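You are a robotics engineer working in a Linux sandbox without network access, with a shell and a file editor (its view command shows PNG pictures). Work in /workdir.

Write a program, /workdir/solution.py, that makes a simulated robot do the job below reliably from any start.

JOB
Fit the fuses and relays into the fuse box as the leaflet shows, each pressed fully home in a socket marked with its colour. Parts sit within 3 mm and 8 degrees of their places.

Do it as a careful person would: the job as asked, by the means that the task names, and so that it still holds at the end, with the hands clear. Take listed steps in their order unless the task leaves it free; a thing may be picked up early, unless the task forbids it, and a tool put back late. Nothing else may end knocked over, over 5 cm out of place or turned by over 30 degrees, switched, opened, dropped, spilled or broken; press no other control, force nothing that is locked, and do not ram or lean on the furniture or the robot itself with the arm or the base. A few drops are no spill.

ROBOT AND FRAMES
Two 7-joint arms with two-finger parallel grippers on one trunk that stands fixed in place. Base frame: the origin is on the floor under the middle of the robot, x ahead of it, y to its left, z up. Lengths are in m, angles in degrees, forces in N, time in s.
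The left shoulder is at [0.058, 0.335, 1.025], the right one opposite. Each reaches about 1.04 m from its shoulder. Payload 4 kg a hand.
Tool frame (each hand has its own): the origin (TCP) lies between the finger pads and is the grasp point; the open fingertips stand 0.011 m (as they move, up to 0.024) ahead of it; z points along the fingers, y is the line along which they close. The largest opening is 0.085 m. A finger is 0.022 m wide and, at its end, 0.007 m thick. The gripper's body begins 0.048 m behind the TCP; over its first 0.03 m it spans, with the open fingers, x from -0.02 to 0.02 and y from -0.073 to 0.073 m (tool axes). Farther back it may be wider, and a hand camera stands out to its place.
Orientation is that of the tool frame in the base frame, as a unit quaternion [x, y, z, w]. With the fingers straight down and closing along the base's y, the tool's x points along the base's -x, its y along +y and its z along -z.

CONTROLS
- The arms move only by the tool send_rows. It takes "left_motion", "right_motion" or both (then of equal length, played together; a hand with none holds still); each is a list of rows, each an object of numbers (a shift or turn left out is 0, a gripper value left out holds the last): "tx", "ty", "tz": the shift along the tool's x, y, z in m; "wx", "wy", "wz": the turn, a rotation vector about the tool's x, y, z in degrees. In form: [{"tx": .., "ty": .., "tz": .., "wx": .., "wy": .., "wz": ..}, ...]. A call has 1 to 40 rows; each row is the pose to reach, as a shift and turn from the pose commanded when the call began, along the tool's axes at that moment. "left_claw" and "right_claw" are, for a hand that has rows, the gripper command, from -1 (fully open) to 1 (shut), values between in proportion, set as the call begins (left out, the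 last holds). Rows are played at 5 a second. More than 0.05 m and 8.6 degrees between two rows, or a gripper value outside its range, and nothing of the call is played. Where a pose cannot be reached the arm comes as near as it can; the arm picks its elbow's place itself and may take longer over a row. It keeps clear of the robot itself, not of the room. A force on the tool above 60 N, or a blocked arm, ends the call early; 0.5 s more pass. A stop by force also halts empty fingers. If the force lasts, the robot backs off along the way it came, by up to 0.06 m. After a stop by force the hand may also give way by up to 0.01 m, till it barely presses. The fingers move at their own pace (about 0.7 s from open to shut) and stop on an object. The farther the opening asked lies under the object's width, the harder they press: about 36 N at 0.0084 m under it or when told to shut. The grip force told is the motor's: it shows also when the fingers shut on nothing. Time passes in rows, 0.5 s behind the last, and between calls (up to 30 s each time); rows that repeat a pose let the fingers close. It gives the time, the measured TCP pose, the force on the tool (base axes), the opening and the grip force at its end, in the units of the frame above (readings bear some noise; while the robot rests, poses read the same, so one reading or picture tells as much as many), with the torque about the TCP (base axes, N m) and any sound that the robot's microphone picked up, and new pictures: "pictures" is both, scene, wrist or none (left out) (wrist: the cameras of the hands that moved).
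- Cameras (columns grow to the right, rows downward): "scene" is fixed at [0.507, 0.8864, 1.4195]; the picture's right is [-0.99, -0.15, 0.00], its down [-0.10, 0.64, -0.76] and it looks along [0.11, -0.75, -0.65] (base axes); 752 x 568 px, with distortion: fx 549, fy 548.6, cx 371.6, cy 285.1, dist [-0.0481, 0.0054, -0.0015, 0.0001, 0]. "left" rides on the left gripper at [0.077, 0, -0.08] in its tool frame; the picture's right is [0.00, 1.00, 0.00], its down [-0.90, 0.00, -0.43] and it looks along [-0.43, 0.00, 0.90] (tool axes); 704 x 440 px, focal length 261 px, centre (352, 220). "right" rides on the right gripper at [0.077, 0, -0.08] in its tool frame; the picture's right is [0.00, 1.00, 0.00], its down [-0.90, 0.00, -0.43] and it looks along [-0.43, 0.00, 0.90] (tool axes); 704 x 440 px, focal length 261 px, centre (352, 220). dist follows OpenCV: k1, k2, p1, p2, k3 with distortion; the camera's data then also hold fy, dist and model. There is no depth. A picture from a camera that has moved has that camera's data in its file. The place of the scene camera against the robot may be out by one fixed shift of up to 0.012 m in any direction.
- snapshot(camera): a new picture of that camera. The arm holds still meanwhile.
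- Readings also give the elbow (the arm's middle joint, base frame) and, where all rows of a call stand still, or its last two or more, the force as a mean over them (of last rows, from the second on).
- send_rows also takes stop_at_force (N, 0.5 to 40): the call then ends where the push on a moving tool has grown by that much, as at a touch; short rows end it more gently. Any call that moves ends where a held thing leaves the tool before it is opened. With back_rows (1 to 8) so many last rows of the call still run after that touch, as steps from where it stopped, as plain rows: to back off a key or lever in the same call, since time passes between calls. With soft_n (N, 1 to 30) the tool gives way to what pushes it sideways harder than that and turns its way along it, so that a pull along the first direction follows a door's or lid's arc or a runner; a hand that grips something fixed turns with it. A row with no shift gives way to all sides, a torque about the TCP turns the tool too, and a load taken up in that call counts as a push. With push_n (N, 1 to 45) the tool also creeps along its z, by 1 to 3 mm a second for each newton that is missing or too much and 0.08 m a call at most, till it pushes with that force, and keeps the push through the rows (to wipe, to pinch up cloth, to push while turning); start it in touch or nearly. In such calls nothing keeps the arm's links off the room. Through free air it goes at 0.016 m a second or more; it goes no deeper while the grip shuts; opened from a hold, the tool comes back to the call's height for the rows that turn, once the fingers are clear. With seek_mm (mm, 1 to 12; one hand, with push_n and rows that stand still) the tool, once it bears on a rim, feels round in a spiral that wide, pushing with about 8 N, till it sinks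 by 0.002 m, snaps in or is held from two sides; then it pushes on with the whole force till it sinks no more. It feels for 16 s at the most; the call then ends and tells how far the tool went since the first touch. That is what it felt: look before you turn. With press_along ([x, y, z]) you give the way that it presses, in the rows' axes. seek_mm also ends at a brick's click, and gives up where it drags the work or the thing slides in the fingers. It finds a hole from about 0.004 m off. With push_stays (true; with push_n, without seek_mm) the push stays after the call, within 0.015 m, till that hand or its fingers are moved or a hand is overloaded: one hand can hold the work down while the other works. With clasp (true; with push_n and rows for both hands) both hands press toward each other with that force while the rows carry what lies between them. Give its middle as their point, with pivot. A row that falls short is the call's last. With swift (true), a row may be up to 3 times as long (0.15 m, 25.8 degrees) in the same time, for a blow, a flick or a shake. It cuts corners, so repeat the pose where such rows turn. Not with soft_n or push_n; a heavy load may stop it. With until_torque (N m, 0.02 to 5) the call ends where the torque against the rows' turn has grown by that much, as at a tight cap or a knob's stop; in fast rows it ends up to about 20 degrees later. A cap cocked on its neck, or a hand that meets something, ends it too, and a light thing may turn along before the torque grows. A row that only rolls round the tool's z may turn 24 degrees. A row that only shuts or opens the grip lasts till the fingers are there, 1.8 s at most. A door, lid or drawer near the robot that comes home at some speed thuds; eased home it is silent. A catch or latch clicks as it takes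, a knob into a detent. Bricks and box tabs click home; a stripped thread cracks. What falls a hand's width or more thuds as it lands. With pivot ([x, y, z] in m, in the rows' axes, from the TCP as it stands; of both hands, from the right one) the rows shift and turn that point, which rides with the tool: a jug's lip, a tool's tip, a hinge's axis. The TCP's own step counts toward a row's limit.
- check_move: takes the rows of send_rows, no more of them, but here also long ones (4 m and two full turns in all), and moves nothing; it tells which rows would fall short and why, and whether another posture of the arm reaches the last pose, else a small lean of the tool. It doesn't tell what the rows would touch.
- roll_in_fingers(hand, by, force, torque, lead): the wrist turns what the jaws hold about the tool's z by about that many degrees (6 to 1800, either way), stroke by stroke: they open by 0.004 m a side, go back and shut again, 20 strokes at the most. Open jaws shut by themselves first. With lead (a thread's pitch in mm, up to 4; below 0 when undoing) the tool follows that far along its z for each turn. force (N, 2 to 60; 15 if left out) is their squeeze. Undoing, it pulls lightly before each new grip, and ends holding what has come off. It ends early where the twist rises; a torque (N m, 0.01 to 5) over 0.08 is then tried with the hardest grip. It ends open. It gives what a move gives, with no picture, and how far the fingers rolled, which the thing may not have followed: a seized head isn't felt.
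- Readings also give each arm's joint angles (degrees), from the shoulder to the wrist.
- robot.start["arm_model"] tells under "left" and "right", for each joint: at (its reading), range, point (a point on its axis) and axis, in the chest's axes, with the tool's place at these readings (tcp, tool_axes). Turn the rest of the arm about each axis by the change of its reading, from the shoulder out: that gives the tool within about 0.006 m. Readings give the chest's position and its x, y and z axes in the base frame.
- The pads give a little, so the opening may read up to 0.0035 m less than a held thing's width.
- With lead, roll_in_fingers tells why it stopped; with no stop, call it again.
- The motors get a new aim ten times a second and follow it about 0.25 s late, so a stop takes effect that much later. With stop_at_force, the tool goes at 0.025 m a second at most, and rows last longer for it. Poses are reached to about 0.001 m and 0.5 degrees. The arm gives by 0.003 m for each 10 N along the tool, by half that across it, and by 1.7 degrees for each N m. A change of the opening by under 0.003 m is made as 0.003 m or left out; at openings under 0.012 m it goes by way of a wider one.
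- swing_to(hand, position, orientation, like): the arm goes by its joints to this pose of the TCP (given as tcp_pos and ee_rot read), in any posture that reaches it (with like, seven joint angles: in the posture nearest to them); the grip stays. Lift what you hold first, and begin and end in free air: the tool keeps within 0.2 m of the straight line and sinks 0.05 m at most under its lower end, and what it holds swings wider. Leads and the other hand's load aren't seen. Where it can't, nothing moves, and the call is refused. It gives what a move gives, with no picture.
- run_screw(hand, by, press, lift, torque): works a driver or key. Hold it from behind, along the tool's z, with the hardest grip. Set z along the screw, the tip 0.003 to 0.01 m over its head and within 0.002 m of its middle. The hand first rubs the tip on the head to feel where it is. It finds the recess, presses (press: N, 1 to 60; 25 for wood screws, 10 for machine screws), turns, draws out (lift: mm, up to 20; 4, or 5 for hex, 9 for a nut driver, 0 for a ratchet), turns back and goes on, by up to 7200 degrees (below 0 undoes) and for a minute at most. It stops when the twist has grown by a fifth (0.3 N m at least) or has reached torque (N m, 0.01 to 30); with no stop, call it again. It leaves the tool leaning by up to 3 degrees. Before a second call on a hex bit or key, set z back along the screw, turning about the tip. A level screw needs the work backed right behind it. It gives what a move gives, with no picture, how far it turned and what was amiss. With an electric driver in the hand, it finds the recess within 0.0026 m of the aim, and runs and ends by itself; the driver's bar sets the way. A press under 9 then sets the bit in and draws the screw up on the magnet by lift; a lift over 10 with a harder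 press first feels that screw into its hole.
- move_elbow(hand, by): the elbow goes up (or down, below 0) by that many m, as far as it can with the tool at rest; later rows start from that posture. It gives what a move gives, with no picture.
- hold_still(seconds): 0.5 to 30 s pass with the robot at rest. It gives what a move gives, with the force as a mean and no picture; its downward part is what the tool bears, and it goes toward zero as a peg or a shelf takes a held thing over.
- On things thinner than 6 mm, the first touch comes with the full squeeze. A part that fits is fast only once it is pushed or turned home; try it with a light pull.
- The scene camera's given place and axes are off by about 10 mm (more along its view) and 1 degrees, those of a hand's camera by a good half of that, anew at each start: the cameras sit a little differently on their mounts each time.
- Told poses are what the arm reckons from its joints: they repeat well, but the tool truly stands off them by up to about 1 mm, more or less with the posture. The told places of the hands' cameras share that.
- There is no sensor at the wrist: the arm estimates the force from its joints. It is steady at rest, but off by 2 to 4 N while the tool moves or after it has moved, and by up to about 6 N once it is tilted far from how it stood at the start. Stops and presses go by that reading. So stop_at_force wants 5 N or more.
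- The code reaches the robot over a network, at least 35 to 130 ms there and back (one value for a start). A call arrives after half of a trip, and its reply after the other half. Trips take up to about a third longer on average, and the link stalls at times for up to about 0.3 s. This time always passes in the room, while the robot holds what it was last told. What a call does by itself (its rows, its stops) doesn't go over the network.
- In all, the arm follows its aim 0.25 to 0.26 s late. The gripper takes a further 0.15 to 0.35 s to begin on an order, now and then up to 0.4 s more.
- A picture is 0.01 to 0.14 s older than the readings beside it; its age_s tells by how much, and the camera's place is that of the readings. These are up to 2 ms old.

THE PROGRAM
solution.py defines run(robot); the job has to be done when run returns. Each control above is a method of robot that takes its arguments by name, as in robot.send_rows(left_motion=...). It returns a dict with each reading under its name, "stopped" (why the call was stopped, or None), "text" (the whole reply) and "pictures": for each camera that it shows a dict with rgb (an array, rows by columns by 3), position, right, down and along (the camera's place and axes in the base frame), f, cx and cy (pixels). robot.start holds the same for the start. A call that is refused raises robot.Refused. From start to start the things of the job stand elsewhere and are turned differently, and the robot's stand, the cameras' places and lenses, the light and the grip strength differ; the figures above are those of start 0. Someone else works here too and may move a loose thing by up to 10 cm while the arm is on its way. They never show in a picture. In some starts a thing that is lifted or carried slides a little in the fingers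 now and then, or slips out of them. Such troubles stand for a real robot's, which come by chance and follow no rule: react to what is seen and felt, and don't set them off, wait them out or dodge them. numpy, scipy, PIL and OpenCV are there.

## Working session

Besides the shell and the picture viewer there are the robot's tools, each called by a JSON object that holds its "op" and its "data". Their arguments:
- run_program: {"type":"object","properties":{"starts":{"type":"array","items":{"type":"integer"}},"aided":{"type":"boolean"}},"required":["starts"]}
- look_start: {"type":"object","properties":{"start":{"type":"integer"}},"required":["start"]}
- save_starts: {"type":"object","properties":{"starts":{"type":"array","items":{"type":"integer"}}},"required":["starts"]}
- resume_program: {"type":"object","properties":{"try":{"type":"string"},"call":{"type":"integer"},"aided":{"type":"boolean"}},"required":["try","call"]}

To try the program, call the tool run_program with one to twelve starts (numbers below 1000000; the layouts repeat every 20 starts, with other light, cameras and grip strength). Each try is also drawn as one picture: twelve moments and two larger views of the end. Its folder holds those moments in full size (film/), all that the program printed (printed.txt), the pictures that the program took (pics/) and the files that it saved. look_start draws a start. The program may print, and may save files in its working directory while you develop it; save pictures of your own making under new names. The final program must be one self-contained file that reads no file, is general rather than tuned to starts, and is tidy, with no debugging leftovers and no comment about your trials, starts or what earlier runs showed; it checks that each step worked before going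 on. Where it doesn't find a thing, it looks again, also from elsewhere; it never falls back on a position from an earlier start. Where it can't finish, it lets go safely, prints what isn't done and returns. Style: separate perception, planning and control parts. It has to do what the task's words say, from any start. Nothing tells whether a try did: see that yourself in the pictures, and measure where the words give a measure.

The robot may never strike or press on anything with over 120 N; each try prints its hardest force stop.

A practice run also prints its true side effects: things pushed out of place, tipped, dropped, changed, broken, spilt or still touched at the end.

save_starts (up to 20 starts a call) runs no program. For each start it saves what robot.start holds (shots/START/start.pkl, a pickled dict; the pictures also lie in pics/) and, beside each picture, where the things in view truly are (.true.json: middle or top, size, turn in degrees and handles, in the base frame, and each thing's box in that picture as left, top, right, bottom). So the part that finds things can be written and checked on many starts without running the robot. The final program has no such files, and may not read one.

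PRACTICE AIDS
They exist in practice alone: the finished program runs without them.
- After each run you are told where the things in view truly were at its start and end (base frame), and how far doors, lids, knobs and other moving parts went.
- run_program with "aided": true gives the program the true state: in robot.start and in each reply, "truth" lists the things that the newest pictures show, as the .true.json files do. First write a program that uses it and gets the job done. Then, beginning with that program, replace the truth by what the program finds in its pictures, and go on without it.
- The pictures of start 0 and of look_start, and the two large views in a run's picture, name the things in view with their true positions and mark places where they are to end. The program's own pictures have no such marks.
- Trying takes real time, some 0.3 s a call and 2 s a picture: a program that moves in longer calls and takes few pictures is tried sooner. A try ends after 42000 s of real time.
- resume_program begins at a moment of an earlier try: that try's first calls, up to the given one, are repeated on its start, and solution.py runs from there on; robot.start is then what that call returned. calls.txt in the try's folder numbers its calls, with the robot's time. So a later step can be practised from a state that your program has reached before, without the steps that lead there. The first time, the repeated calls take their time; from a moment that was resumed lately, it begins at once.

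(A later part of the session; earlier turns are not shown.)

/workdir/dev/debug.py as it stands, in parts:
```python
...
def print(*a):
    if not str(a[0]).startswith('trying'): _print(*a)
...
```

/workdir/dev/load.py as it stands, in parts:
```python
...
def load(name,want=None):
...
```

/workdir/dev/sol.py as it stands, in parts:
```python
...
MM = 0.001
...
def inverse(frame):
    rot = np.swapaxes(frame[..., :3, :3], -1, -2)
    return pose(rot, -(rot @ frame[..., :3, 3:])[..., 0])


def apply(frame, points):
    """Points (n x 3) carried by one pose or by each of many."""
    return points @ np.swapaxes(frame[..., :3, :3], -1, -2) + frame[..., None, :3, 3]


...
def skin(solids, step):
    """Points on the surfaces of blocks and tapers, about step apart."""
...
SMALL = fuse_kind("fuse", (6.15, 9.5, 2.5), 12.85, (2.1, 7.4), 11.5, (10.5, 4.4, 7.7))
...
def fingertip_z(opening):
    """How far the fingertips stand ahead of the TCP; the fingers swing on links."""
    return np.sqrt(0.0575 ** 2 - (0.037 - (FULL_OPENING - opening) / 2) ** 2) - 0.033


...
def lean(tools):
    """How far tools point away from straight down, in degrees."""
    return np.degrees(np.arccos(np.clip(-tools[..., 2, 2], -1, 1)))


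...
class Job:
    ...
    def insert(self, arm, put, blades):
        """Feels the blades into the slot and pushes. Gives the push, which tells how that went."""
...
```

```bash
cd /workdir && export OMP_NUM_THREADS=1 OPENBLAS_NUM_THREADS=1
cat dev/bite.py | head -30; python3 - <<'E'
import sys; sys.path.insert(0,'dev')
from load import *
rows=[]
for d in sorted(glob.glob('runs/02[123]_*')):
    L=pickle.load(open(d+'/log.pkl','rb')); nb=0
    for i,l in enumerate(L):
        if l.get('tag')=='plan': P=l
        if l.get('tag')=='hover': H=l
        if l.get('tag')=='lowered': W=l
        if l.get('tag')=='shut' and H['kind']=='fuse':
            pick=H['frame']@inverse(H['old'])@P['pick']; g=inverse(H['frame'])@pick
            ok=l['opening']>16.5e-3
            S=skin([SMALL.body,*SMALL.blades],0.5*MM); x,y,z=apply(inverse(g),S).T
            dep=np.minimum(11*MM-np.abs(x),fingertip_z(l['width'])-z); b=[dep[s>s.max()-0.5*MM].max()*1e3 for s in (y,-y)]
            rows.append((ok,d[5:8]+d[14:],l['n'],round(l['width']*1e3,1),round(float(lean(pick))),np.round(b,1).tolist(),round(W['off'][2],1),round(H['frame'][2,3]*1e3,1),np.round(H['frame'][2,:3],2).tolist(),round(W['force'][2],1)))
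for r in rows:
    if not r[0]: print(*r)
import collections
c=collections.Counter((r[0],'sq' if abs(r[3]-19)<0.05 else 'skew','flat' if r[4]<8 else 'lean','box' if r[7]>-5 else 'tray') for r in rows); print(sorted(c.items(),key=lambda x:x[0][1:]))
E
```

```text
"""true overlap of the pads on the part at each take, against the outcome"""
import sys; sys.path.insert(0,'/workdir/dev')
from load import *
KN={k.name:k for k in KINDS}; T=Terrain()
def events(pat):
  for d in sorted(glob.glob('/workdir/runs/'+pat)):
    name=d.split('/')[-1]
    try: L=getlog(name)[1]
    except Exception: continue
    cal={}; ch={h:Chain(L[0]['reply'],h,np.eye(4)) for h in HANDS}
    def tool(l,h):
      r=l['reply']; return cal[h].tool(pose(Rotation.from_quat(r[h+'_ee_rot']).as_matrix(),r[h+'_tcp_pos']),ch[h].leverage(np.radians(r[h+'_joint angles'])))
    for i,l in enumerate(L):
        t=l.get('tag')
        if t=='learn': c=cal[l['hand']]=Calibration(l['guessed']); c.state=l['state']
        if t=='plan': plan=l
        if t=='hover': hov=l
        if t=='lowered': lowc=[c for c in L[i-2:i] if 'call' in c][-1]; tl=tool(lowc,plan['hand'])
        if t=='shut':
            c=[c for c in L[i-5:i] if 'call' in c and c['n']>lowc['n']]; h=plan['hand']; k=KN[hov['kind']]
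            fr=k.twin_near(hov['frame'],hov['old']); w=l['width']; g=inverse(fr)@raised(tl,-0.0008)
            S=skin([k.body,*k.blades],k.half[2]/3.5); cl=(inverse(fr)@hov['frame']@np.eye(4))[:3,:3]; P=apply(inverse(g),S)
            pick=fr@inverse(hov['old'])@plan['pick']; y=S@(inverse(fr)@pick)[:3,1]
            cov=[];bite=[]
            for F in(P[y>y.max()-.0005],P[y<y.min()+.0005]):
                m=np.minimum(0.011-np.abs(F[:,0]),fingertip_z(w)-F[:,2]); cov.append(np.clip(m/0.0015,0,1).mean()); bite.append(m.max()*1e3)
            rise=(c[-1]['reply'][h+'_tcp_pos'][2]-lowc['reply'][h+'_tcp_pos'][2])*1e3
            gap=T.clearance(tl[None],grip_clouds(w,w)[0])[0]*1e3
            yield dict(name=name[1:].replace('_start',':'),n=l['n'],kind=k.name,what=plan['what'],flat=abs(fr[2,2])>0.98,tilt=lean(tl),skew=np.degrees(np.arctan2(abs(g[0,1]),abs(g[1,1]))),gap=gap,rise=rise,w=l['opening']*1e3,width=w*1e3,cov=min(cov),bite=min(bite),bad=rise>2.4 or l['opening']<min(w,2*k.half[1])-0.002)
def line(e): return '%s@%d %s %s tilt %.0f skew %.0f gap %.1f rise %.1f w %.1f/%.1f cov %.2f bite %.1f %s'%(e['name'],e['n'],e['kind'][:5],e['what'],e['tilt'],e['skew'],e['gap'],e['rise'],e['w'],e['width'],e['cov'],e['bite'],'BAD'*bool(e['bad']))
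False 021300 907 19.0 0 [2.8, 2.8] 1.2 -36.5 [0.0, 0.0, 1.0] 0.7
False 021310 722 19.0 0 [2.8, 2.8] -0.6 -36.5 [0.0, 0.0, 1.0] 0.2
False 021310 783 25.4 40 [3.1, 2.3] 0.5 -36.5 [0.0, 0.0, 1.0] 2.1
False 022413 697 19.0 0 [5.5, 5.5] 0.3 -36.5 [0.0, -0.0, 1.0] -0.6
False 023501 858 24.9 2 [4.6, 2.5] -0.3 2.2 [0.03, 0.02, 1.0] 1.0
False 023501 1018 24.9 5 [1.6, 3.7] 0.3 2.4 [0.08, -0.03, 1.0] 2.9
False 023501 1044 22.7 4 [1.6, 3.7] 0.1 2.1 [0.07, 0.03, 1.0] 2.7
False 023501 1074 19.0 5 [3.7, 1.6] -0.1 2.4 [0.08, 0.04, 1.0] 4.1
False 023501 1545 24.9 4 [3.7, 1.6] 0.6 2.3 [0.06, 0.02, 1.0] 1.0
False 023515 1040 19.0 5 [4.3, 4.3] 1.0 2.5 [0.02, 0.02, 1.0] 0.4
False 023515 1068 19.0 5 [4.3, 4.3] -0.5 2.2 [0.03, 0.03, 1.0] 0.5
False 023518 614 24.9 8 [4.2, 2.6] 0.5 3.0 [0.03, 0.02, 1.0] 0.4
[((True, 'skew', 'flat', 'box'), 3), ((False, 'skew', 'flat', 'box'), 4), ((True, 'skew', 'flat', 'tray'), 26), ((False, 'skew', 'lean', 'box'), 1), ((True, 'skew', 'lean', 'box'), 1), ((True, 'skew', 'lean', 'tray'), 6), ((False, 'skew', 'lean', 'tray'), 1), ((False, 'sq', 'flat', 'box'), 3), ((True, 'sq', 'flat', 'box'), 4), ((True, 'sq', 'flat', 'tray'), 122), ((False, 'sq', 'flat', 'tray'), 3), ((True, 'sq', 'lean', 'box'), 11), ((True, 'sq', 'lean', 'tray'), 314)]
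```

```bash
cd /workdir && ls dev/src && wc -l dev/src/*.py && cat dev/build.py && cat dev/src/c_parts.py
```

```text
a_model.py
b_box.py
c_parts.py
d_kin.py
e_plan.py
f_arm.py
g_job.py
   332 dev/src/a_model.py
   263 dev/src/b_box.py
   490 dev/src/c_parts.py
   271 dev/src/d_kin.py
   310 dev/src/e_plan.py
   264 dev/src/f_arm.py
   475 dev/src/g_job.py
  2405 total
import sys,glob,ast
files=sorted(glob.glob('/workdir/dev/src/*.py'))
src=''.join(open(f).read() for f in files)
open('/workdir/dev/sol.py','w').write(src)
if sys.argv[1:]:
    for extra in sys.argv[1:]: src+=open('/workdir/dev/%s.py'%extra).read()
else:
    drop=set()
    for n in ast.walk(ast.parse(src)):
        if isinstance(n,ast.Expr) and isinstance(n.value,ast.Call) and getattr(n.value.func,'id','')=='dbg': drop|=set(range(n.lineno,n.end_lineno+1))
    src=''.join(l for i,l in enumerate(src.splitlines(True),1) if i not in drop and not l.rstrip().endswith('# dbg'))
    assert 'dbg' not in src; compile(src,'solution.py','exec')
open('/workdir/solution.py','w').write(src)
print(len(src.splitlines()),'lines')


# ======================================================================================
# Perception: the parts
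# ======================================================================================

class Shape:
    """The edges of a kind of part, to be matched with pictures in many poses at once.

    Upright blades mirror the dark box and cannot be seen, so they may be left out.
    """

    def __init__(self, kind, blades):
        self.kind, half, axes, edges = kind, kind.half, np.eye(3), []
        for a, b, c in ((0, 1, 2), (1, 2, 0), (2, 0, 1)):
            for sb, sc in itertools.product((1, -1), repeat=2):
                middle, way = sb * half[b] * axes[b] + sc * half[c] * axes[c], half[a] * axes[a]
                edges.append((middle - way, middle + way, b + 3 * (sb < 0), c + 3 * (sc < 0)))
        for plate in blades + kind.nubs:
            low, high = np.array(plate.low), np.array(plate.high)
            thin = np.argmin(high - low)
            low[thin] = high[thin] = (low[thin] + high[thin]) / 2
            root_a, tip_a, tip_b, root_b = low, [high[0], *low[1:]], high, [low[0], *high[1:]]
            sides = [(root_a, tip_a), (root_b, tip_b)] if plate in blades else []
            edges += [(np.array(start), np.array(end), 6, 7) for start, end in [(tip_a, tip_b), *sides]]
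        rows, spacing = [], np.linalg.norm(half) / 3.6
        for start, end, *faces in edges:
            length = np.linalg.norm(end - start)
            count = max(2, round(length / spacing))
            rows += [(start + share * (end - start), (end - start) / length, faces, length / count / MM)
                     for share in np.linspace(0.5, count - 0.5, count) / count * 0.9 + 0.05]
        self.points, self.ways, self.faces, self.lengths = (np.array(column) for column in zip(*rows))
        self.on_blades = self.faces[:, 0] == 6
        self.normals = np.vstack([axes, -axes])
        self.narrow = np.tile([2 * np.delete(half, a).min() for a in range(3)], 2)

    def facing(self, eyes):
        """For eyes in the part's frame: the narrow side of each face as an angle, below zero for back faces."""
        sights = eyes[:, None] - self.normals * self.kind.half
        return (sights * self.normals).sum(-1) / (sights ** 2).sum(-1) * self.narrow

    def project(self, frames, view):
        """Points (box frame), pixels, directions across the edges, and the edge length that each point shows."""
        eyes = apply(inverse(frames), view.camera[None, :3, 3])[:, 0]
        shown = np.hstack([self.facing(eyes) * view.focal > 2, np.tile([True, False], (len(frames), 1))])
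        weight = np.array([0.0, 1.0, 0.5])[shown[:, self.faces].sum(-1)] * self.lengths
        ray = self.points[self.on_blades] - eyes[:, None]
        ends = (np.array([-1, 1])[:, None, None, None] * self.kind.half - eyes[:, None]) / (ray + 1e-12)
        weight[:, self.on_blades] *= ends.min(0).max(-1) > np.minimum(ends.max(0).min(-1), 1)
        points = apply(frames, self.points)
        pixels = view.project(points)
        along = view.project(apply(frames, self.points + MM * self.ways)) - pixels
        depth = np.maximum(view.depth_of(points), MM)
        weight *= np.minimum(np.linalg.norm(along, axis=-1) * depth / view.focal / MM, 1)
        weight *= view.shows(pixels, depth)
        return points, pixels, unit(along)[..., ::-1] * [-1, 1], weight

    def rough_scores(self, frames, shifts, views):
        """A score with a wide basin for each pose and shift: how well the pictures' edges line up with the model's."""
        total = np.zeros((len(frames), len(shifts)))
        for view in views:
            _, pixels, across, weight = self.project(frames, view)
            moves = np.float32(view.project(frames[0, :3, 3] + shifts) - view.project(frames[0, :3, 3]))
            which, point = np.nonzero(weight > 0)
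            u, v = across[which, point].T
            grain = sample(view.grain, np.float32(pixels[which, point])[:, None] + moves)
            doubled = np.float32(np.stack([u * u - v * v, 2 * u * v], 1) * weight[which, point, None])
            np.add.at(total, which, (grain @ doubled[..., None])[..., 0])
        return total

    def match(self, frames, view, reach):
        """For each edge point: how far the nearest colour edge lies across it, and how clear that edge is."""
        points, pixels, across, weight = self.project(frames, view)
        used = weight > 0
        steps = np.arange(-reach - 1.25, reach + 1.3, 0.5)
        lines, along = pixels[used][:, None] + steps[:, None] * across[used][:, None], across[used][:, ::-1] * [-1, 1]
        profile = sample(view.colour, lines + 0.8 * along[:, None]) + sample(view.colour, lines - 0.8 * along[:, None])
        rise, steps = np.linalg.norm(profile[:, 3:] - profile[:, :-3], axis=-1) / 2, steps[1:-2] + 0.25
        tops = np.pad((rise[:, 1:-1] >= rise[:, :-2]) & (rise[:, 1:-1] >= rise[:, 2:]), ((0, 0), (1, 1)))
        clear = tops * rise ** 2 / (rise ** 2 + 14 ** 2)
        ranking = clear * rise ** 0.25 * np.exp(-0.5 * (steps / reach) ** 2)
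        offsets, clarity = np.zeros((2,) + weight.shape)
        offsets[used] = peak(ranking, rise, steps)[0]
        clarity[used] = np.take_along_axis(clear, ranking.argmax(1)[:, None], 1)[:, 0]
        return points, across, weight, offsets, clarity

    def refine(self, frames, views, doubt, reaches=(4, 3, 2, 1.5), axes=np.eye(3)):
        """Poses moved onto the edges. doubt: how far each may be off, as shifts and turns along the axes."""
        guess, frames = frames, frames.copy()
        spread = np.kron(np.eye(2), axes) / np.asarray(doubt)[..., None, :]
        prior = spread @ np.swapaxes(spread, -1, -2)
        for reach in reaches:
            slopes, wanted, trust = [], [], []
            for view in views:
                points, across, weight, offsets, clarity = self.match(frames, view, reach)
                local = (points - view.camera[:3, 3]) @ view.camera[:3, :3]
                depth = np.maximum(local[..., 2:], MM)
                slope = np.concatenate([across, -(across * local[..., :2]).sum(-1, keepdims=True) / depth], -1)
                slope = (slope * view.focal / depth) @ view.camera[:3, :3].T
                slopes.append(np.concatenate([slope, np.cross(points - frames[:, None, :3, 3], slope)], -1))
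                wanted.append(offsets)
                trust.append(weight / self.lengths.max() * clarity)
            slopes, wanted, trust = (np.concatenate(each, 1) for each in (slopes, wanted, trust))
            drift = np.hstack([frames[:, :3, 3] - guess[:, :3, 3],
                               turn_of(frames[:, :3, :3] @ guess[:, :3, :3].transpose(0, 2, 1))])[..., None]
            move = np.zeros((len(frames), 6, 1))
            for _ in range(4):
                left = wanted - (slopes @ move)[..., 0]
                weighed = slopes.transpose(0, 2, 1) * (trust / (1 + (3 * left / reach) ** 2))[:, None]
                move = np.linalg.solve(weighed @ slopes + prior, weighed @ wanted[..., None] - prior @ drift)
            frames = pose(turn(move[:, 3:, 0]) @ frames[:, :3, :3], frames[:, :3, 3] + move[:, :3, 0])
        return frames

    def scores(self, frames, views):
        """Edge length (mm, per view) that the pictures confirm, less what they deny; and the share confirmed."""
        confirmed, shown = np.zeros((2, len(frames)))
        for view in views:
            _, _, weight, offsets, clarity = self.match(frames, view, 2)
            confirmed += (weight * clarity * np.exp(-0.5 * (offsets / 0.9) ** 2)).sum(1)
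            shown += weight.sum(1)
        return (confirmed - 0.4 * shown) / len(views), confirmed / (shown + 12)

    def face_pixels(self, frame, view):
        """Pixels spread over each face of the body that the view shows well."""
        shown = self.facing(apply(inverse(frame), view.camera[None, :3, 3]))[0] * view.focal > 4
        grid = np.array(list(itertools.product(np.linspace(-0.65, 0.65, 4), repeat=2)))
        faces = [np.insert(grid, i % 3, 1 - 2 * (i // 3), axis=1) * self.kind.half for i in np.flatnonzero(shown)]
        return [view.project(points[view.sees(points)]) for points in (apply(frame, face) for face in faces)]


SHAPES = {kind: Shape(kind, kind.blades) for kind in KINDS}
BODIES = {kind: Shape(kind, ()) for kind in KINDS}
LOOSE = np.array([6 * MM] * 3 + [0.3] * 3)
LEVEL = np.array([6 * MM, 6 * MM, 0.15 * MM, 0.005, 0.005, 0.3])
HELD = np.array([2 * MM, 0.5 * MM, 2 * MM, 0.005, 0.02, 0.005])
SWUNG = np.array([2 * MM, 0.5 * MM, 2 * MM, 0.005, 0.08, 0.005])
SEATED = np.array([0.2 * MM, 0.2 * MM, 2 * MM, 0.01, 0.01, 0.01])


def tones(rgb):
    """Lightness and two colour differences, all little changed by shade."""
    r, g, b = np.moveaxis(rgb, -1, 0)
    total = r + g + b + 90
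    return np.stack([0.4 * np.log(total), 2.4 * (r - g) / total, 2.4 * ((r + g) / 2 - b) / total], -1)


def oddity(view):
    """How much each pixel of a view from above differs from both its row and its column, from 0 to 1.

    Rails, rims, grain and table edges all run along one of the two, so little but the parts is left.
    """
    image, free = tones(cv2.GaussianBlur(view.colour, (0, 0), 1.0))[::2, ::2], view.free[::2, ::2]
    step, taps = round(0.95 / (view.camera[2, 3] - FLOOR_Z)), 8
    (height, width), pad = free.shape, step * taps
    masked = np.where(free[..., None] > 0, image, np.nan)
    wide = np.pad(masked, ((pad, pad), (pad, pad), (0, 0)), constant_values=np.nan)
    differences = []
    for down, right in ((0, step), (step, 0)):
        line = np.sort(np.stack([wide[pad + k * down:][:height, pad + k * right:][:, :width]
                                 for k in range(-taps, taps + 1)], -1), -1)
        median = np.take_along_axis(line, np.isfinite(line).sum(-1, keepdims=True) // 2, -1)[..., 0]
        differences.append(np.linalg.norm(image - median, axis=-1))
    odd = cv2.resize(np.float32(np.nan_to_num(np.minimum(*differences))), view.free.shape[::-1])
    return odd / (odd + 0.07) * view.free * (view.depth > 1) * ~view.silhouette(FITTINGS, margin=2)


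def ground_z(points):
    on_tray = ((points[..., :2] > TRAY.low[:2]) & (points[..., :2] < TRAY.high[:2])).all(-1)
    on_box = ((points[..., :2] > HOUSING.low[:2]) & (points[..., :2] < HOUSING.high[:2])).all(-1)
    return np.where(on_box, 0.0, np.where(on_tray, FLOOR_Z, TABLE_Z))


def rest_height(kind, rot):
    """How high the middle of a part so turned lies over its lowest point."""
    return -(rot[..., 2, :] @ np.vstack([kind.body.corners, kind.plug.corners]).T).min(-1)


def attitudes(kind):
    """How a part may lie: flat, on its blades, on its head, leaning, on its side."""
    pitches = (0, 90, -90) if kind is RELAY else (0, 90, -90, -45)
    return [about([0, 1, 0], pitch) for pitch in pitches] + ([] if kind is RELAY else [about([1, 0, 0], 90)])


def levelled(kind, frames):
    """The nearest poses that rest squarely on the ground."""
    tops = np.argmax(np.abs(frames[:, 2, :3]), 1)
    ups = frames[np.arange(len(frames)), :3, tops]
    ups = ups * np.sign(ups[:, 2:])
    rot = turn(unit(np.cross(ups, UP)) * np.arccos(np.clip(ups[:, 2:], -1, 1))) @ frames[:, :3, :3]
    return pose(rot, np.column_stack([frames[:, :2, 3], ground_z(frames[:, :3, 3]) + rest_height(kind, rot)]))


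def settle(kind, frames, views, reaches=(3, 2, 1.5)):
    """The best of the poses after fitting, with its scores; one that rests squarely is preferred."""
    shape = SHAPES[kind]
    loose = shape.refine(frames, views, LOOSE, reaches)
    level = shape.refine(levelled(kind, np.concatenate([frames, loose])), views, LEVEL, reaches)
    frames = np.concatenate([level, loose])
    scores, shares = shape.scores(frames, views)
    lowest = frames[:, 2, 3] - rest_height(kind, frames[:, :3, :3]) - TABLE_Z
    scores[-len(loose):] -= 0.12 * np.abs(scores[-len(loose):]) + 2 + np.maximum(-lowest[-len(loose):] / MM - 2, 0) * 5
    cores = apply(frames, 0.5 * kind.body.corners)
    buried = (HOUSING.holds(cores) | PLATE.holds(cores)).any(1)
    scores, shares = scores - 14 * np.maximum(frames[:, 2, 0], 0) - 100 * buried, shares * ~buried
    best = scores.argmax()
    square = levelled(kind, frames[best, None])[0]
    distance, angle = gap_between(frames[best], square)
    return square if distance < 2.5 * MM and angle < 6 else frames[best], scores[best], shares[best]


def fit_part(kind, spot, views, guess=None):
    """The pose in which a part of this kind near the spot best explains the views, with its scores."""
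    step = min(3 * np.mean([np.linalg.norm(view.camera[:3, 3] - spot) / view.focal for view in views]), 2.8 * MM)
    shape, steps = SHAPES[kind], round(0.78 * (kind.tip if guess is None else SMALL.tip) / step)
    shifts = np.array(list(itertools.product(range(-steps, steps + 1), range(-steps, steps + 1), [0]))) * step
    lyings = [pose(rot, [*spot[:2], ground_z(spot) + rest_height(kind, rot)]) for rot in attitudes(kind)]
    chosen = [] if guess is None else [guess[None]]
    for lying in lyings + ([] if guess is None else [guess]):
        span = 360 if abs(lying[2, 0]) < 0.9 else 360 / kind.turns
        frames = pose(about(UP, np.arange(0, span, 15.0)) @ lying[:3, :3], lying[:3, 3])
        rough = shape.rough_scores(frames, shifts, views)
        turns = np.argsort(-rough.max(1))[:5 if lying is lyings[0] else 2]
        chosen.append(shifted(frames[turns], shifts[rough[turns].argmax(1)]))
    frames = shape.refine(np.concatenate(chosen), views, LOOSE * [1, 1, 0.3, 0.3, 0.3, 1], (4, 3, 2))
    best = frames[np.argsort(-shape.scores(frames, views)[0])[:2]]
    flips = [np.eye(3), about(UP, 180)] + ([about(axis, s) for axis in (UP, [0, 1, 0]) for s in (90, -90)]
                                           if kind is RELAY else [])
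    frames = (best[:, None] @ pose(np.array(flips))).reshape(-1, 4, 4)
    return settle(kind, frames if guess is None else np.concatenate([frames, guess[None]]), views)


def chroma(values):
    """Colours as complex numbers: hue as their angle, saturation as their size."""
    r, g, b = np.moveaxis(values, -1, 0)
    return (r - (g + b) / 2 + 0.866j * (g - b)) / (values.max(-1) + 12)


def paint(kind, frame, views):
    """The chroma of the body. Glare and overexposure only ever bleach, so the most saturated pixels tell the most."""
    found = []
    for view in views:
        inside = cv2.erode(np.uint8(view.silhouette([kind.body], frame)), np.ones((3, 3), np.uint8)) * view.free > 0
        values = view.colour[inside & (view.depth > view.depth_of(frame[:3, 3]))]
        values = chroma(values[(values.max(1) < 243) & (values.max(1) > 30)] / view.white)
        if len(values) > 12:
            found.append(values[np.abs(values) >= np.percentile(np.abs(values), 50)])
    means = sorted((np.median(some.real) + 1j * np.median(some.imag) for some in found), key=abs)
    return np.mean(means[-2:]) if means else 0j


PAINTS = {SMALL: {"red": (2, 0.7), "tan": (35, 0.41), "yellow": (50, 0.59), "green": (132, 0.53), "blue": (-147, 0.6)},
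          LARGE: {"red": (2, 0.76), "orange": (24, 0.72), "blue": (-142, 0.65)},
          RELAY: {"purple": (-101, 0.51), "yellow": (44, 0.74), "green": (133, 0.53), "grey": (0, 0.0)}}

BRASS_HUE = 45


def colour_cost(kind, colour, seen):
    """How unlike the named colour the seen paint is; about 1 is ordinary."""
    hue, saturation = PAINTS[kind][colour]
    if not saturation:
        return (abs(seen) / 0.15) ** 2
    off_hue = np.angle(seen * np.exp(-1j * np.radians(hue)), deg=True)
    return (off_hue / 12) ** 2 + ((abs(seen) - saturation) / 0.17) ** 2


def likeness(kind, frame, views, odd):
    """How much the faces look like those of a part: evenly coloured and unlike the ground."""
    faces = [(view, pixels) for view in views for pixels in SHAPES[kind].face_pixels(frame, view) if len(pixels) > 7]
    if not faces:
        return 0.0
    colours = [sample(view.colour, pixels) for view, pixels in faces]
    even = np.mean([np.mean(np.linalg.norm(each - np.median(each, 0), axis=1) < 25) for each in colours])
    return min(even / 0.7, 1) * min(np.mean([sample(odd[view], pixels).mean() for view, pixels in faces]) / 0.5, 1)


def nearest_views(spot, views, count=4):
    around = spot + 0.008 * np.array([[1, 1, 0], [1, -1, 0], [-1, 1, 0], [-1, -1, 0]])
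    showing = [view for view in views if view.sees(around).sum() >= 3]
    return sorted(showing, key=lambda view: np.linalg.norm(view.camera[:3, 3] - spot))[:count]


def exposure(kind, frame, views):
    """1 for a part that the views show well, less for one that is mostly hidden from them."""
    return min(np.mean([view.sees(apply(frame, kind.body.corners)).mean() for view in views]) / 0.5, 1)


def distinct(finds):
    """Of parts with their scores, the best that do not overlap."""
    kept = []
    for _, part in sorted(finds, key=lambda find: -find[0]):
        if not any(map(part.overlaps, kept)):
            kept.append(part)
    return kept


def find_around_box(views, area, tries):
    """Fits a part at each spot of the area that stands out in the views from above, the most striking first."""
    xs, ys = (np.arange(low, high, 2 * MM) for low, high in zip(area.low[:2], area.high[:2]))
    grid = np.stack(np.meshgrid(xs, ys, [0.0], indexing="ij"), -1)[:, :, 0]
    grid[..., 2] = ground_z(grid)
    layers = [(grid + 0.005 * UP, 2.2), (grid + 0.018 * UP, 4.5)]
    odd = {view: oddity(view) for view in views}
    left = {view: image.copy() for view, image in odd.items()}
    pixels = [{view: np.float32(view.project(points)) for view in views} for points, _ in layers]
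    counts = [sum(sample(view.free, layer[view]) for view in views) for layer in pixels]
    spent, parts, stale = np.zeros(grid.shape[:2], bool), [], True
    for _ in range(tries):
        if stale:
            maps = np.array([cv2.GaussianBlur(sum(sample(left[view], layer[view]) for view in views) / (count + 0.3),
                                              (0, 0), size) * (1 + size / 10)
                             for layer, count, (_, size) in zip(pixels, counts, layers)])
        level, i, j = np.unravel_index(np.argmax(maps * ~spent), maps.shape)
        spot, stale = layers[level][0][i, j], False
        if maps[level, i, j] < 0.3:
            break
        spent |= np.linalg.norm(grid[..., :2] - spot[:2], axis=-1) < 0.011
        some = nearest_views(spot, views)
        if len(some) < 2:
            continue
        fits = [(kind, *fit_part(kind, spot, some)) for kind in KINDS]
        dbg("seed", spot=spot, strength=maps[level, i, j], fits=[(f[2], f[3]) for f in fits], views=len(some))
        for kind, frame, score, share in fits:
            quality = share * (0.6 + 0.4 * likeness(kind, frame, some, odd)) * exposure(kind, frame, some)
            if quality > 0.45 and WORK_AREA.holds(frame[:3, 3]):
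                parts.append((score * quality, Part(kind, frame, quality, paint(kind, frame, some))))
            if quality > 0.58 and score == max(fit[2] for fit in fits):
                stale = True
                for view in views:
                    left[view][view.silhouette([kind.body, kind.plug], frame, 3)] = 0
    return distinct(parts)


def strangeness(view, sockets):
    """For each pixel: 1 where something shows that does not belong on the box, -1 where nothing does, 0 in doubt."""
    box, tints = view.depth < 1, chroma(view.colour / view.white)
    bright = np.clip((view.light - 1.4 * np.median(view.light[box]) - 25) / 40, 0, 1)
    coloured = np.clip((np.abs(tints) - 0.12) / 0.15, 0, 1)
    strange = np.where(box, 2 * np.maximum(bright, coloured) - 1, coloured - 0.3)
    for socket in sockets:
        hue = PAINTS[socket.kind][socket.colour][0]
        for block, own in zip(socket.bright_blocks, (hue, hue if socket.filled else BRASS_HUE)):
            there = view.silhouette([block], margin=2)
            foreign = (tints[there] * np.exp(-1j * np.radians(own))).real < 0.6 * np.abs(tints[there])
            strange[there] = np.minimum(strange[there], coloured[there] * foreign)
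    return np.float32(strange)


class Hull:
    """The space over the box, in cells: near 1 where all views show something strange, below 0 where one does not."""

    CELL = 1.5 * MM
    LOW = np.array(OVER_BOX.low) - 0.015 * UP

    def __init__(self, views, sockets):
        axes = (np.arange(low, high, self.CELL, dtype=np.float32) for low, high in zip(self.LOW, OVER_BOX.high))
        points = np.stack(np.meshgrid(*axes, indexing="ij"), -1)
        votes, counts = np.zeros((2,) + points.shape[:3], np.float32)
        for view in (view for view in views if (view.depth < 1).any()):
            pixels = view.project(points)
            shown, strange = view.shows(pixels, view.depth_of(points)), sample(strangeness(view, sockets), pixels)
            votes += shown * np.where(strange < 0, 3 * strange, strange)
            counts += shown * np.maximum(np.abs(strange), 0.3)
        self.cells = np.maximum(votes / (counts + 1), -1)
        for block in [HOUSING, *box_blocks(sockets)]:
            low, high = np.maximum(self.index(np.array([block.low, block.high])), 0)
            self.cells[low[0] + 1:high[0], low[1] + 1:high[1], low[2]:high[2]] = -1

    def index(self, points):
        return np.int32(np.round((points - self.LOW) / self.CELL))

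    def at(self, points):
        return self.cells[tuple(np.moveaxis(np.clip(self.index(points), 0, np.subtract(self.cells.shape, 1)), -1, 0))]

    def peaks(self, count):
        """The middles of the densest lumps."""
        density, found = gaussian_filter(np.maximum(self.cells, -0.1), 2), []
        while len(found) < count and density.max() > 0.15:
            index = np.unravel_index(density.argmax(), density.shape)
            found.append(self.LOW + self.CELL * np.array(index))
            density[tuple(slice(max(i - 9, 0), i + 10) for i in index)] = 0
        return found

    def fill(self, kind, frames):
        """How well parts in these poses fill the hull without reaching into the box."""
        grid = np.array(list(itertools.product(*(np.linspace(-0.85, 0.85, count) for count in (3, 4, 2)))))
        tips = apply(frames, kind.plug.corners)
        return self.at(apply(frames, grid * kind.half)).mean(-1) - 0.5 * (tips[..., 2] < -MM).mean(-1)

    def poses(self, kind, spot, count):
        """The poses near the spot in which a part fills the hull best, each turned differently."""
        leans = [about(UP, way) @ about([1, 0, 0], lean) for lean in range(0, 91, 18)
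                 for way in np.linspace(0, 360, round(18 * np.sin(np.radians(lean))) + 2)[1:]]
        rots = (np.array(leans)[:, None] @ about(UP, np.arange(0, 360, 22.5))).reshape(-1, 3, 3)
        frames = pose(rots, spot)
        for step in np.array([0.45, 0.25, 0.12]) * kind.half[1]:
            moved = shifted(frames[:, None], step * np.array(list(itertools.product((-1, 0, 1), repeat=3))))
            fills = self.fill(kind, moved)
            best = np.argsort(-fills.max(1))[:max(len(moved) // 3, count)]
            frames = moved[best, fills[best].argmax(1)]
        return frames[:count]


def find_on_box(views, sockets):
    """Finds parts that have fallen on the box, however they lie there.

    Faces as dark as the box leave holes in the hull, so a clear match of the edges makes up for those.
    """
    hull, finds = Hull(views, sockets), []
    kinds = [kind for kind in KINDS if any(socket.kind is kind and not socket.filled for socket in sockets)]
    for spot, kind in itertools.product(hull.peaks(3), kinds):
        some, shape = nearest_views(spot + 0.005 * UP, views, 6), SHAPES[kind]
        if len(some) < 2:
            continue
        frames = np.concatenate([hull.poses(kind, spot, 50), fit_part(kind, spot, some)[0][None]])
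        frames = shape.refine(frames, some, LOOSE / 2, (3, 2, 2, 1.5))
        (scores, shares), fills = shape.scores(frames, some), hull.fill(kind, frames)
        fills = np.where(shares > 0.62, np.maximum(fills, 0.3), fills)
        worths = scores + 5 * kind.half[1] / MM * fills
        best = worths.argmax()
        dbg("onbox", spot=spot, kind=kind.name, frame=frames[best], score=scores[best], share=shares[best], fill=fills[best])
        if fills[best] > 0.1 and shares[best] > 0.4:
            quality = shares[best] + 0.2 * fills[best]
            finds.append((worths[best], Part(kind, frames[best], quality, paint(kind, frames[best], some))))
    return distinct(finds)


def name_parts(finds, sockets):
    """The finds that best make up the parts for the open sockets, each given its colour."""
    wanted = [socket for socket in sockets if not socket.filled]
    costs = np.full((len(wanted), len(finds) + len(wanted)), 30.0)
    for (i, socket), (j, find) in itertools.product(enumerate(wanted), enumerate(finds)):
        fits = find.kind is socket.kind
        costs[i, j] = colour_cost(find.kind, socket.colour, find.paint) + 50 * (0.8 - find.quality) if fits else 99
    parts = []
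    for i, j in zip(*linear_sum_assignment(costs)):
        if j < len(finds):
            finds[j].colour = wanted[i].colour
            parts.append(finds[j])
    return parts


def relocate(part, views):
    """Where close views show the part lying near its last place, or None if they do not show it there."""
    kind = part.kind
    if part.is_on_box:
        frames = SHAPES[kind].refine(part.frame[None], views, LOOSE / 6, (2, 1.5))
        frame, share = frames[0], SHAPES[kind].scores(frames, views)[1][0] + 0.2
    else:
        frame, _, share = fit_part(kind, part.place, views, part.frame)
    dbg("hover", kind=kind.name, colour=part.colour, old=part.frame, frame=frame, share=share,
        moved=np.multiply(gap_between(min(frame @ kind.symmetries, key=lambda twin: gap_between(twin, part.frame)[1]), part.frame), [1e3, 1]), paint=paint(kind, frame, views))
    if share < 0.45 or colour_cost(kind, part.colour, paint(kind, frame, views)) > 25:
        return None
    return kind.twin_near(frame, part.frame)


def locate_held(kind, guess, tool, opening, views):
    """The pose of a part between the pads and the share of its edges that confirm it.

    The pads fix its sides, but it may have slid between them, or swung by enough to show.
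    """
    pads, links = finger_solids(opening)
    for view in views:
        view.unhide()
        side = apply(inverse(tool), view.camera[None, :3, 3])[0, 1]
        if abs(side) > opening / 2:
            view.hide([solid for solid in pads + links if solid.corners[:, 1].mean() * side > 0], tool, 2)
    shape, axes, steps = BODIES[kind], tool[:3, :3], np.linspace(-7.5 * MM, 7.5 * MM, 11)
    shifts = np.array(list(itertools.product(steps, [0.0], steps))) @ axes.T
    swings = np.array([0, 0, 7, -7, 15, -15, 25, -25])
    frames = pose(about(axes[:, 1], swings) @ guess[:3, :3], guess[:3, 3])
    frames[1:] = shifted(frames[1:], shifts[shape.rough_scores(frames[1:], shifts, views).argmax(1)])
    frames = shape.refine(frames, views, np.where(swings[:, None] == 0, HELD, SWUNG), (3, 2, 1.5, 1.5), axes)
    scores, shares = shape.scores(frames, views)
    slid, swung = np.array([gap_between(guess, frame) for frame in frames]).T
    dbg("held", scores=scores, shares=shares, slid=slid, swung=swung)
    telling = (swings == 0) | (np.radians(swung) * np.hypot(*kind.half[::2]) > 1.6 * MM)
    worths = scores / kind.half[1] * MM - 0.3 * (swings != 0) - (slid / 0.01) ** 2
    best = np.argmax(np.where(telling, worths, -np.inf))
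    return frames[best], shares[best]


def locate_seated(socket, views):
    """How high over its seat a part stands in the socket, and the share of its edges that confirm it."""
    shape = BODIES[socket.kind]
    frames = shifted(socket.seat, np.arange(0, socket.kind.blade_length, 1.5 * MM)[:, None] * UP)
    frames = shape.refine(frames, views, SEATED, (2, 1.5))
    scores, shares = shape.scores(frames, views)
    return frames[scores.argmax(), 2, 3] - socket.seat[2, 3], shares[scores.argmax()]
```

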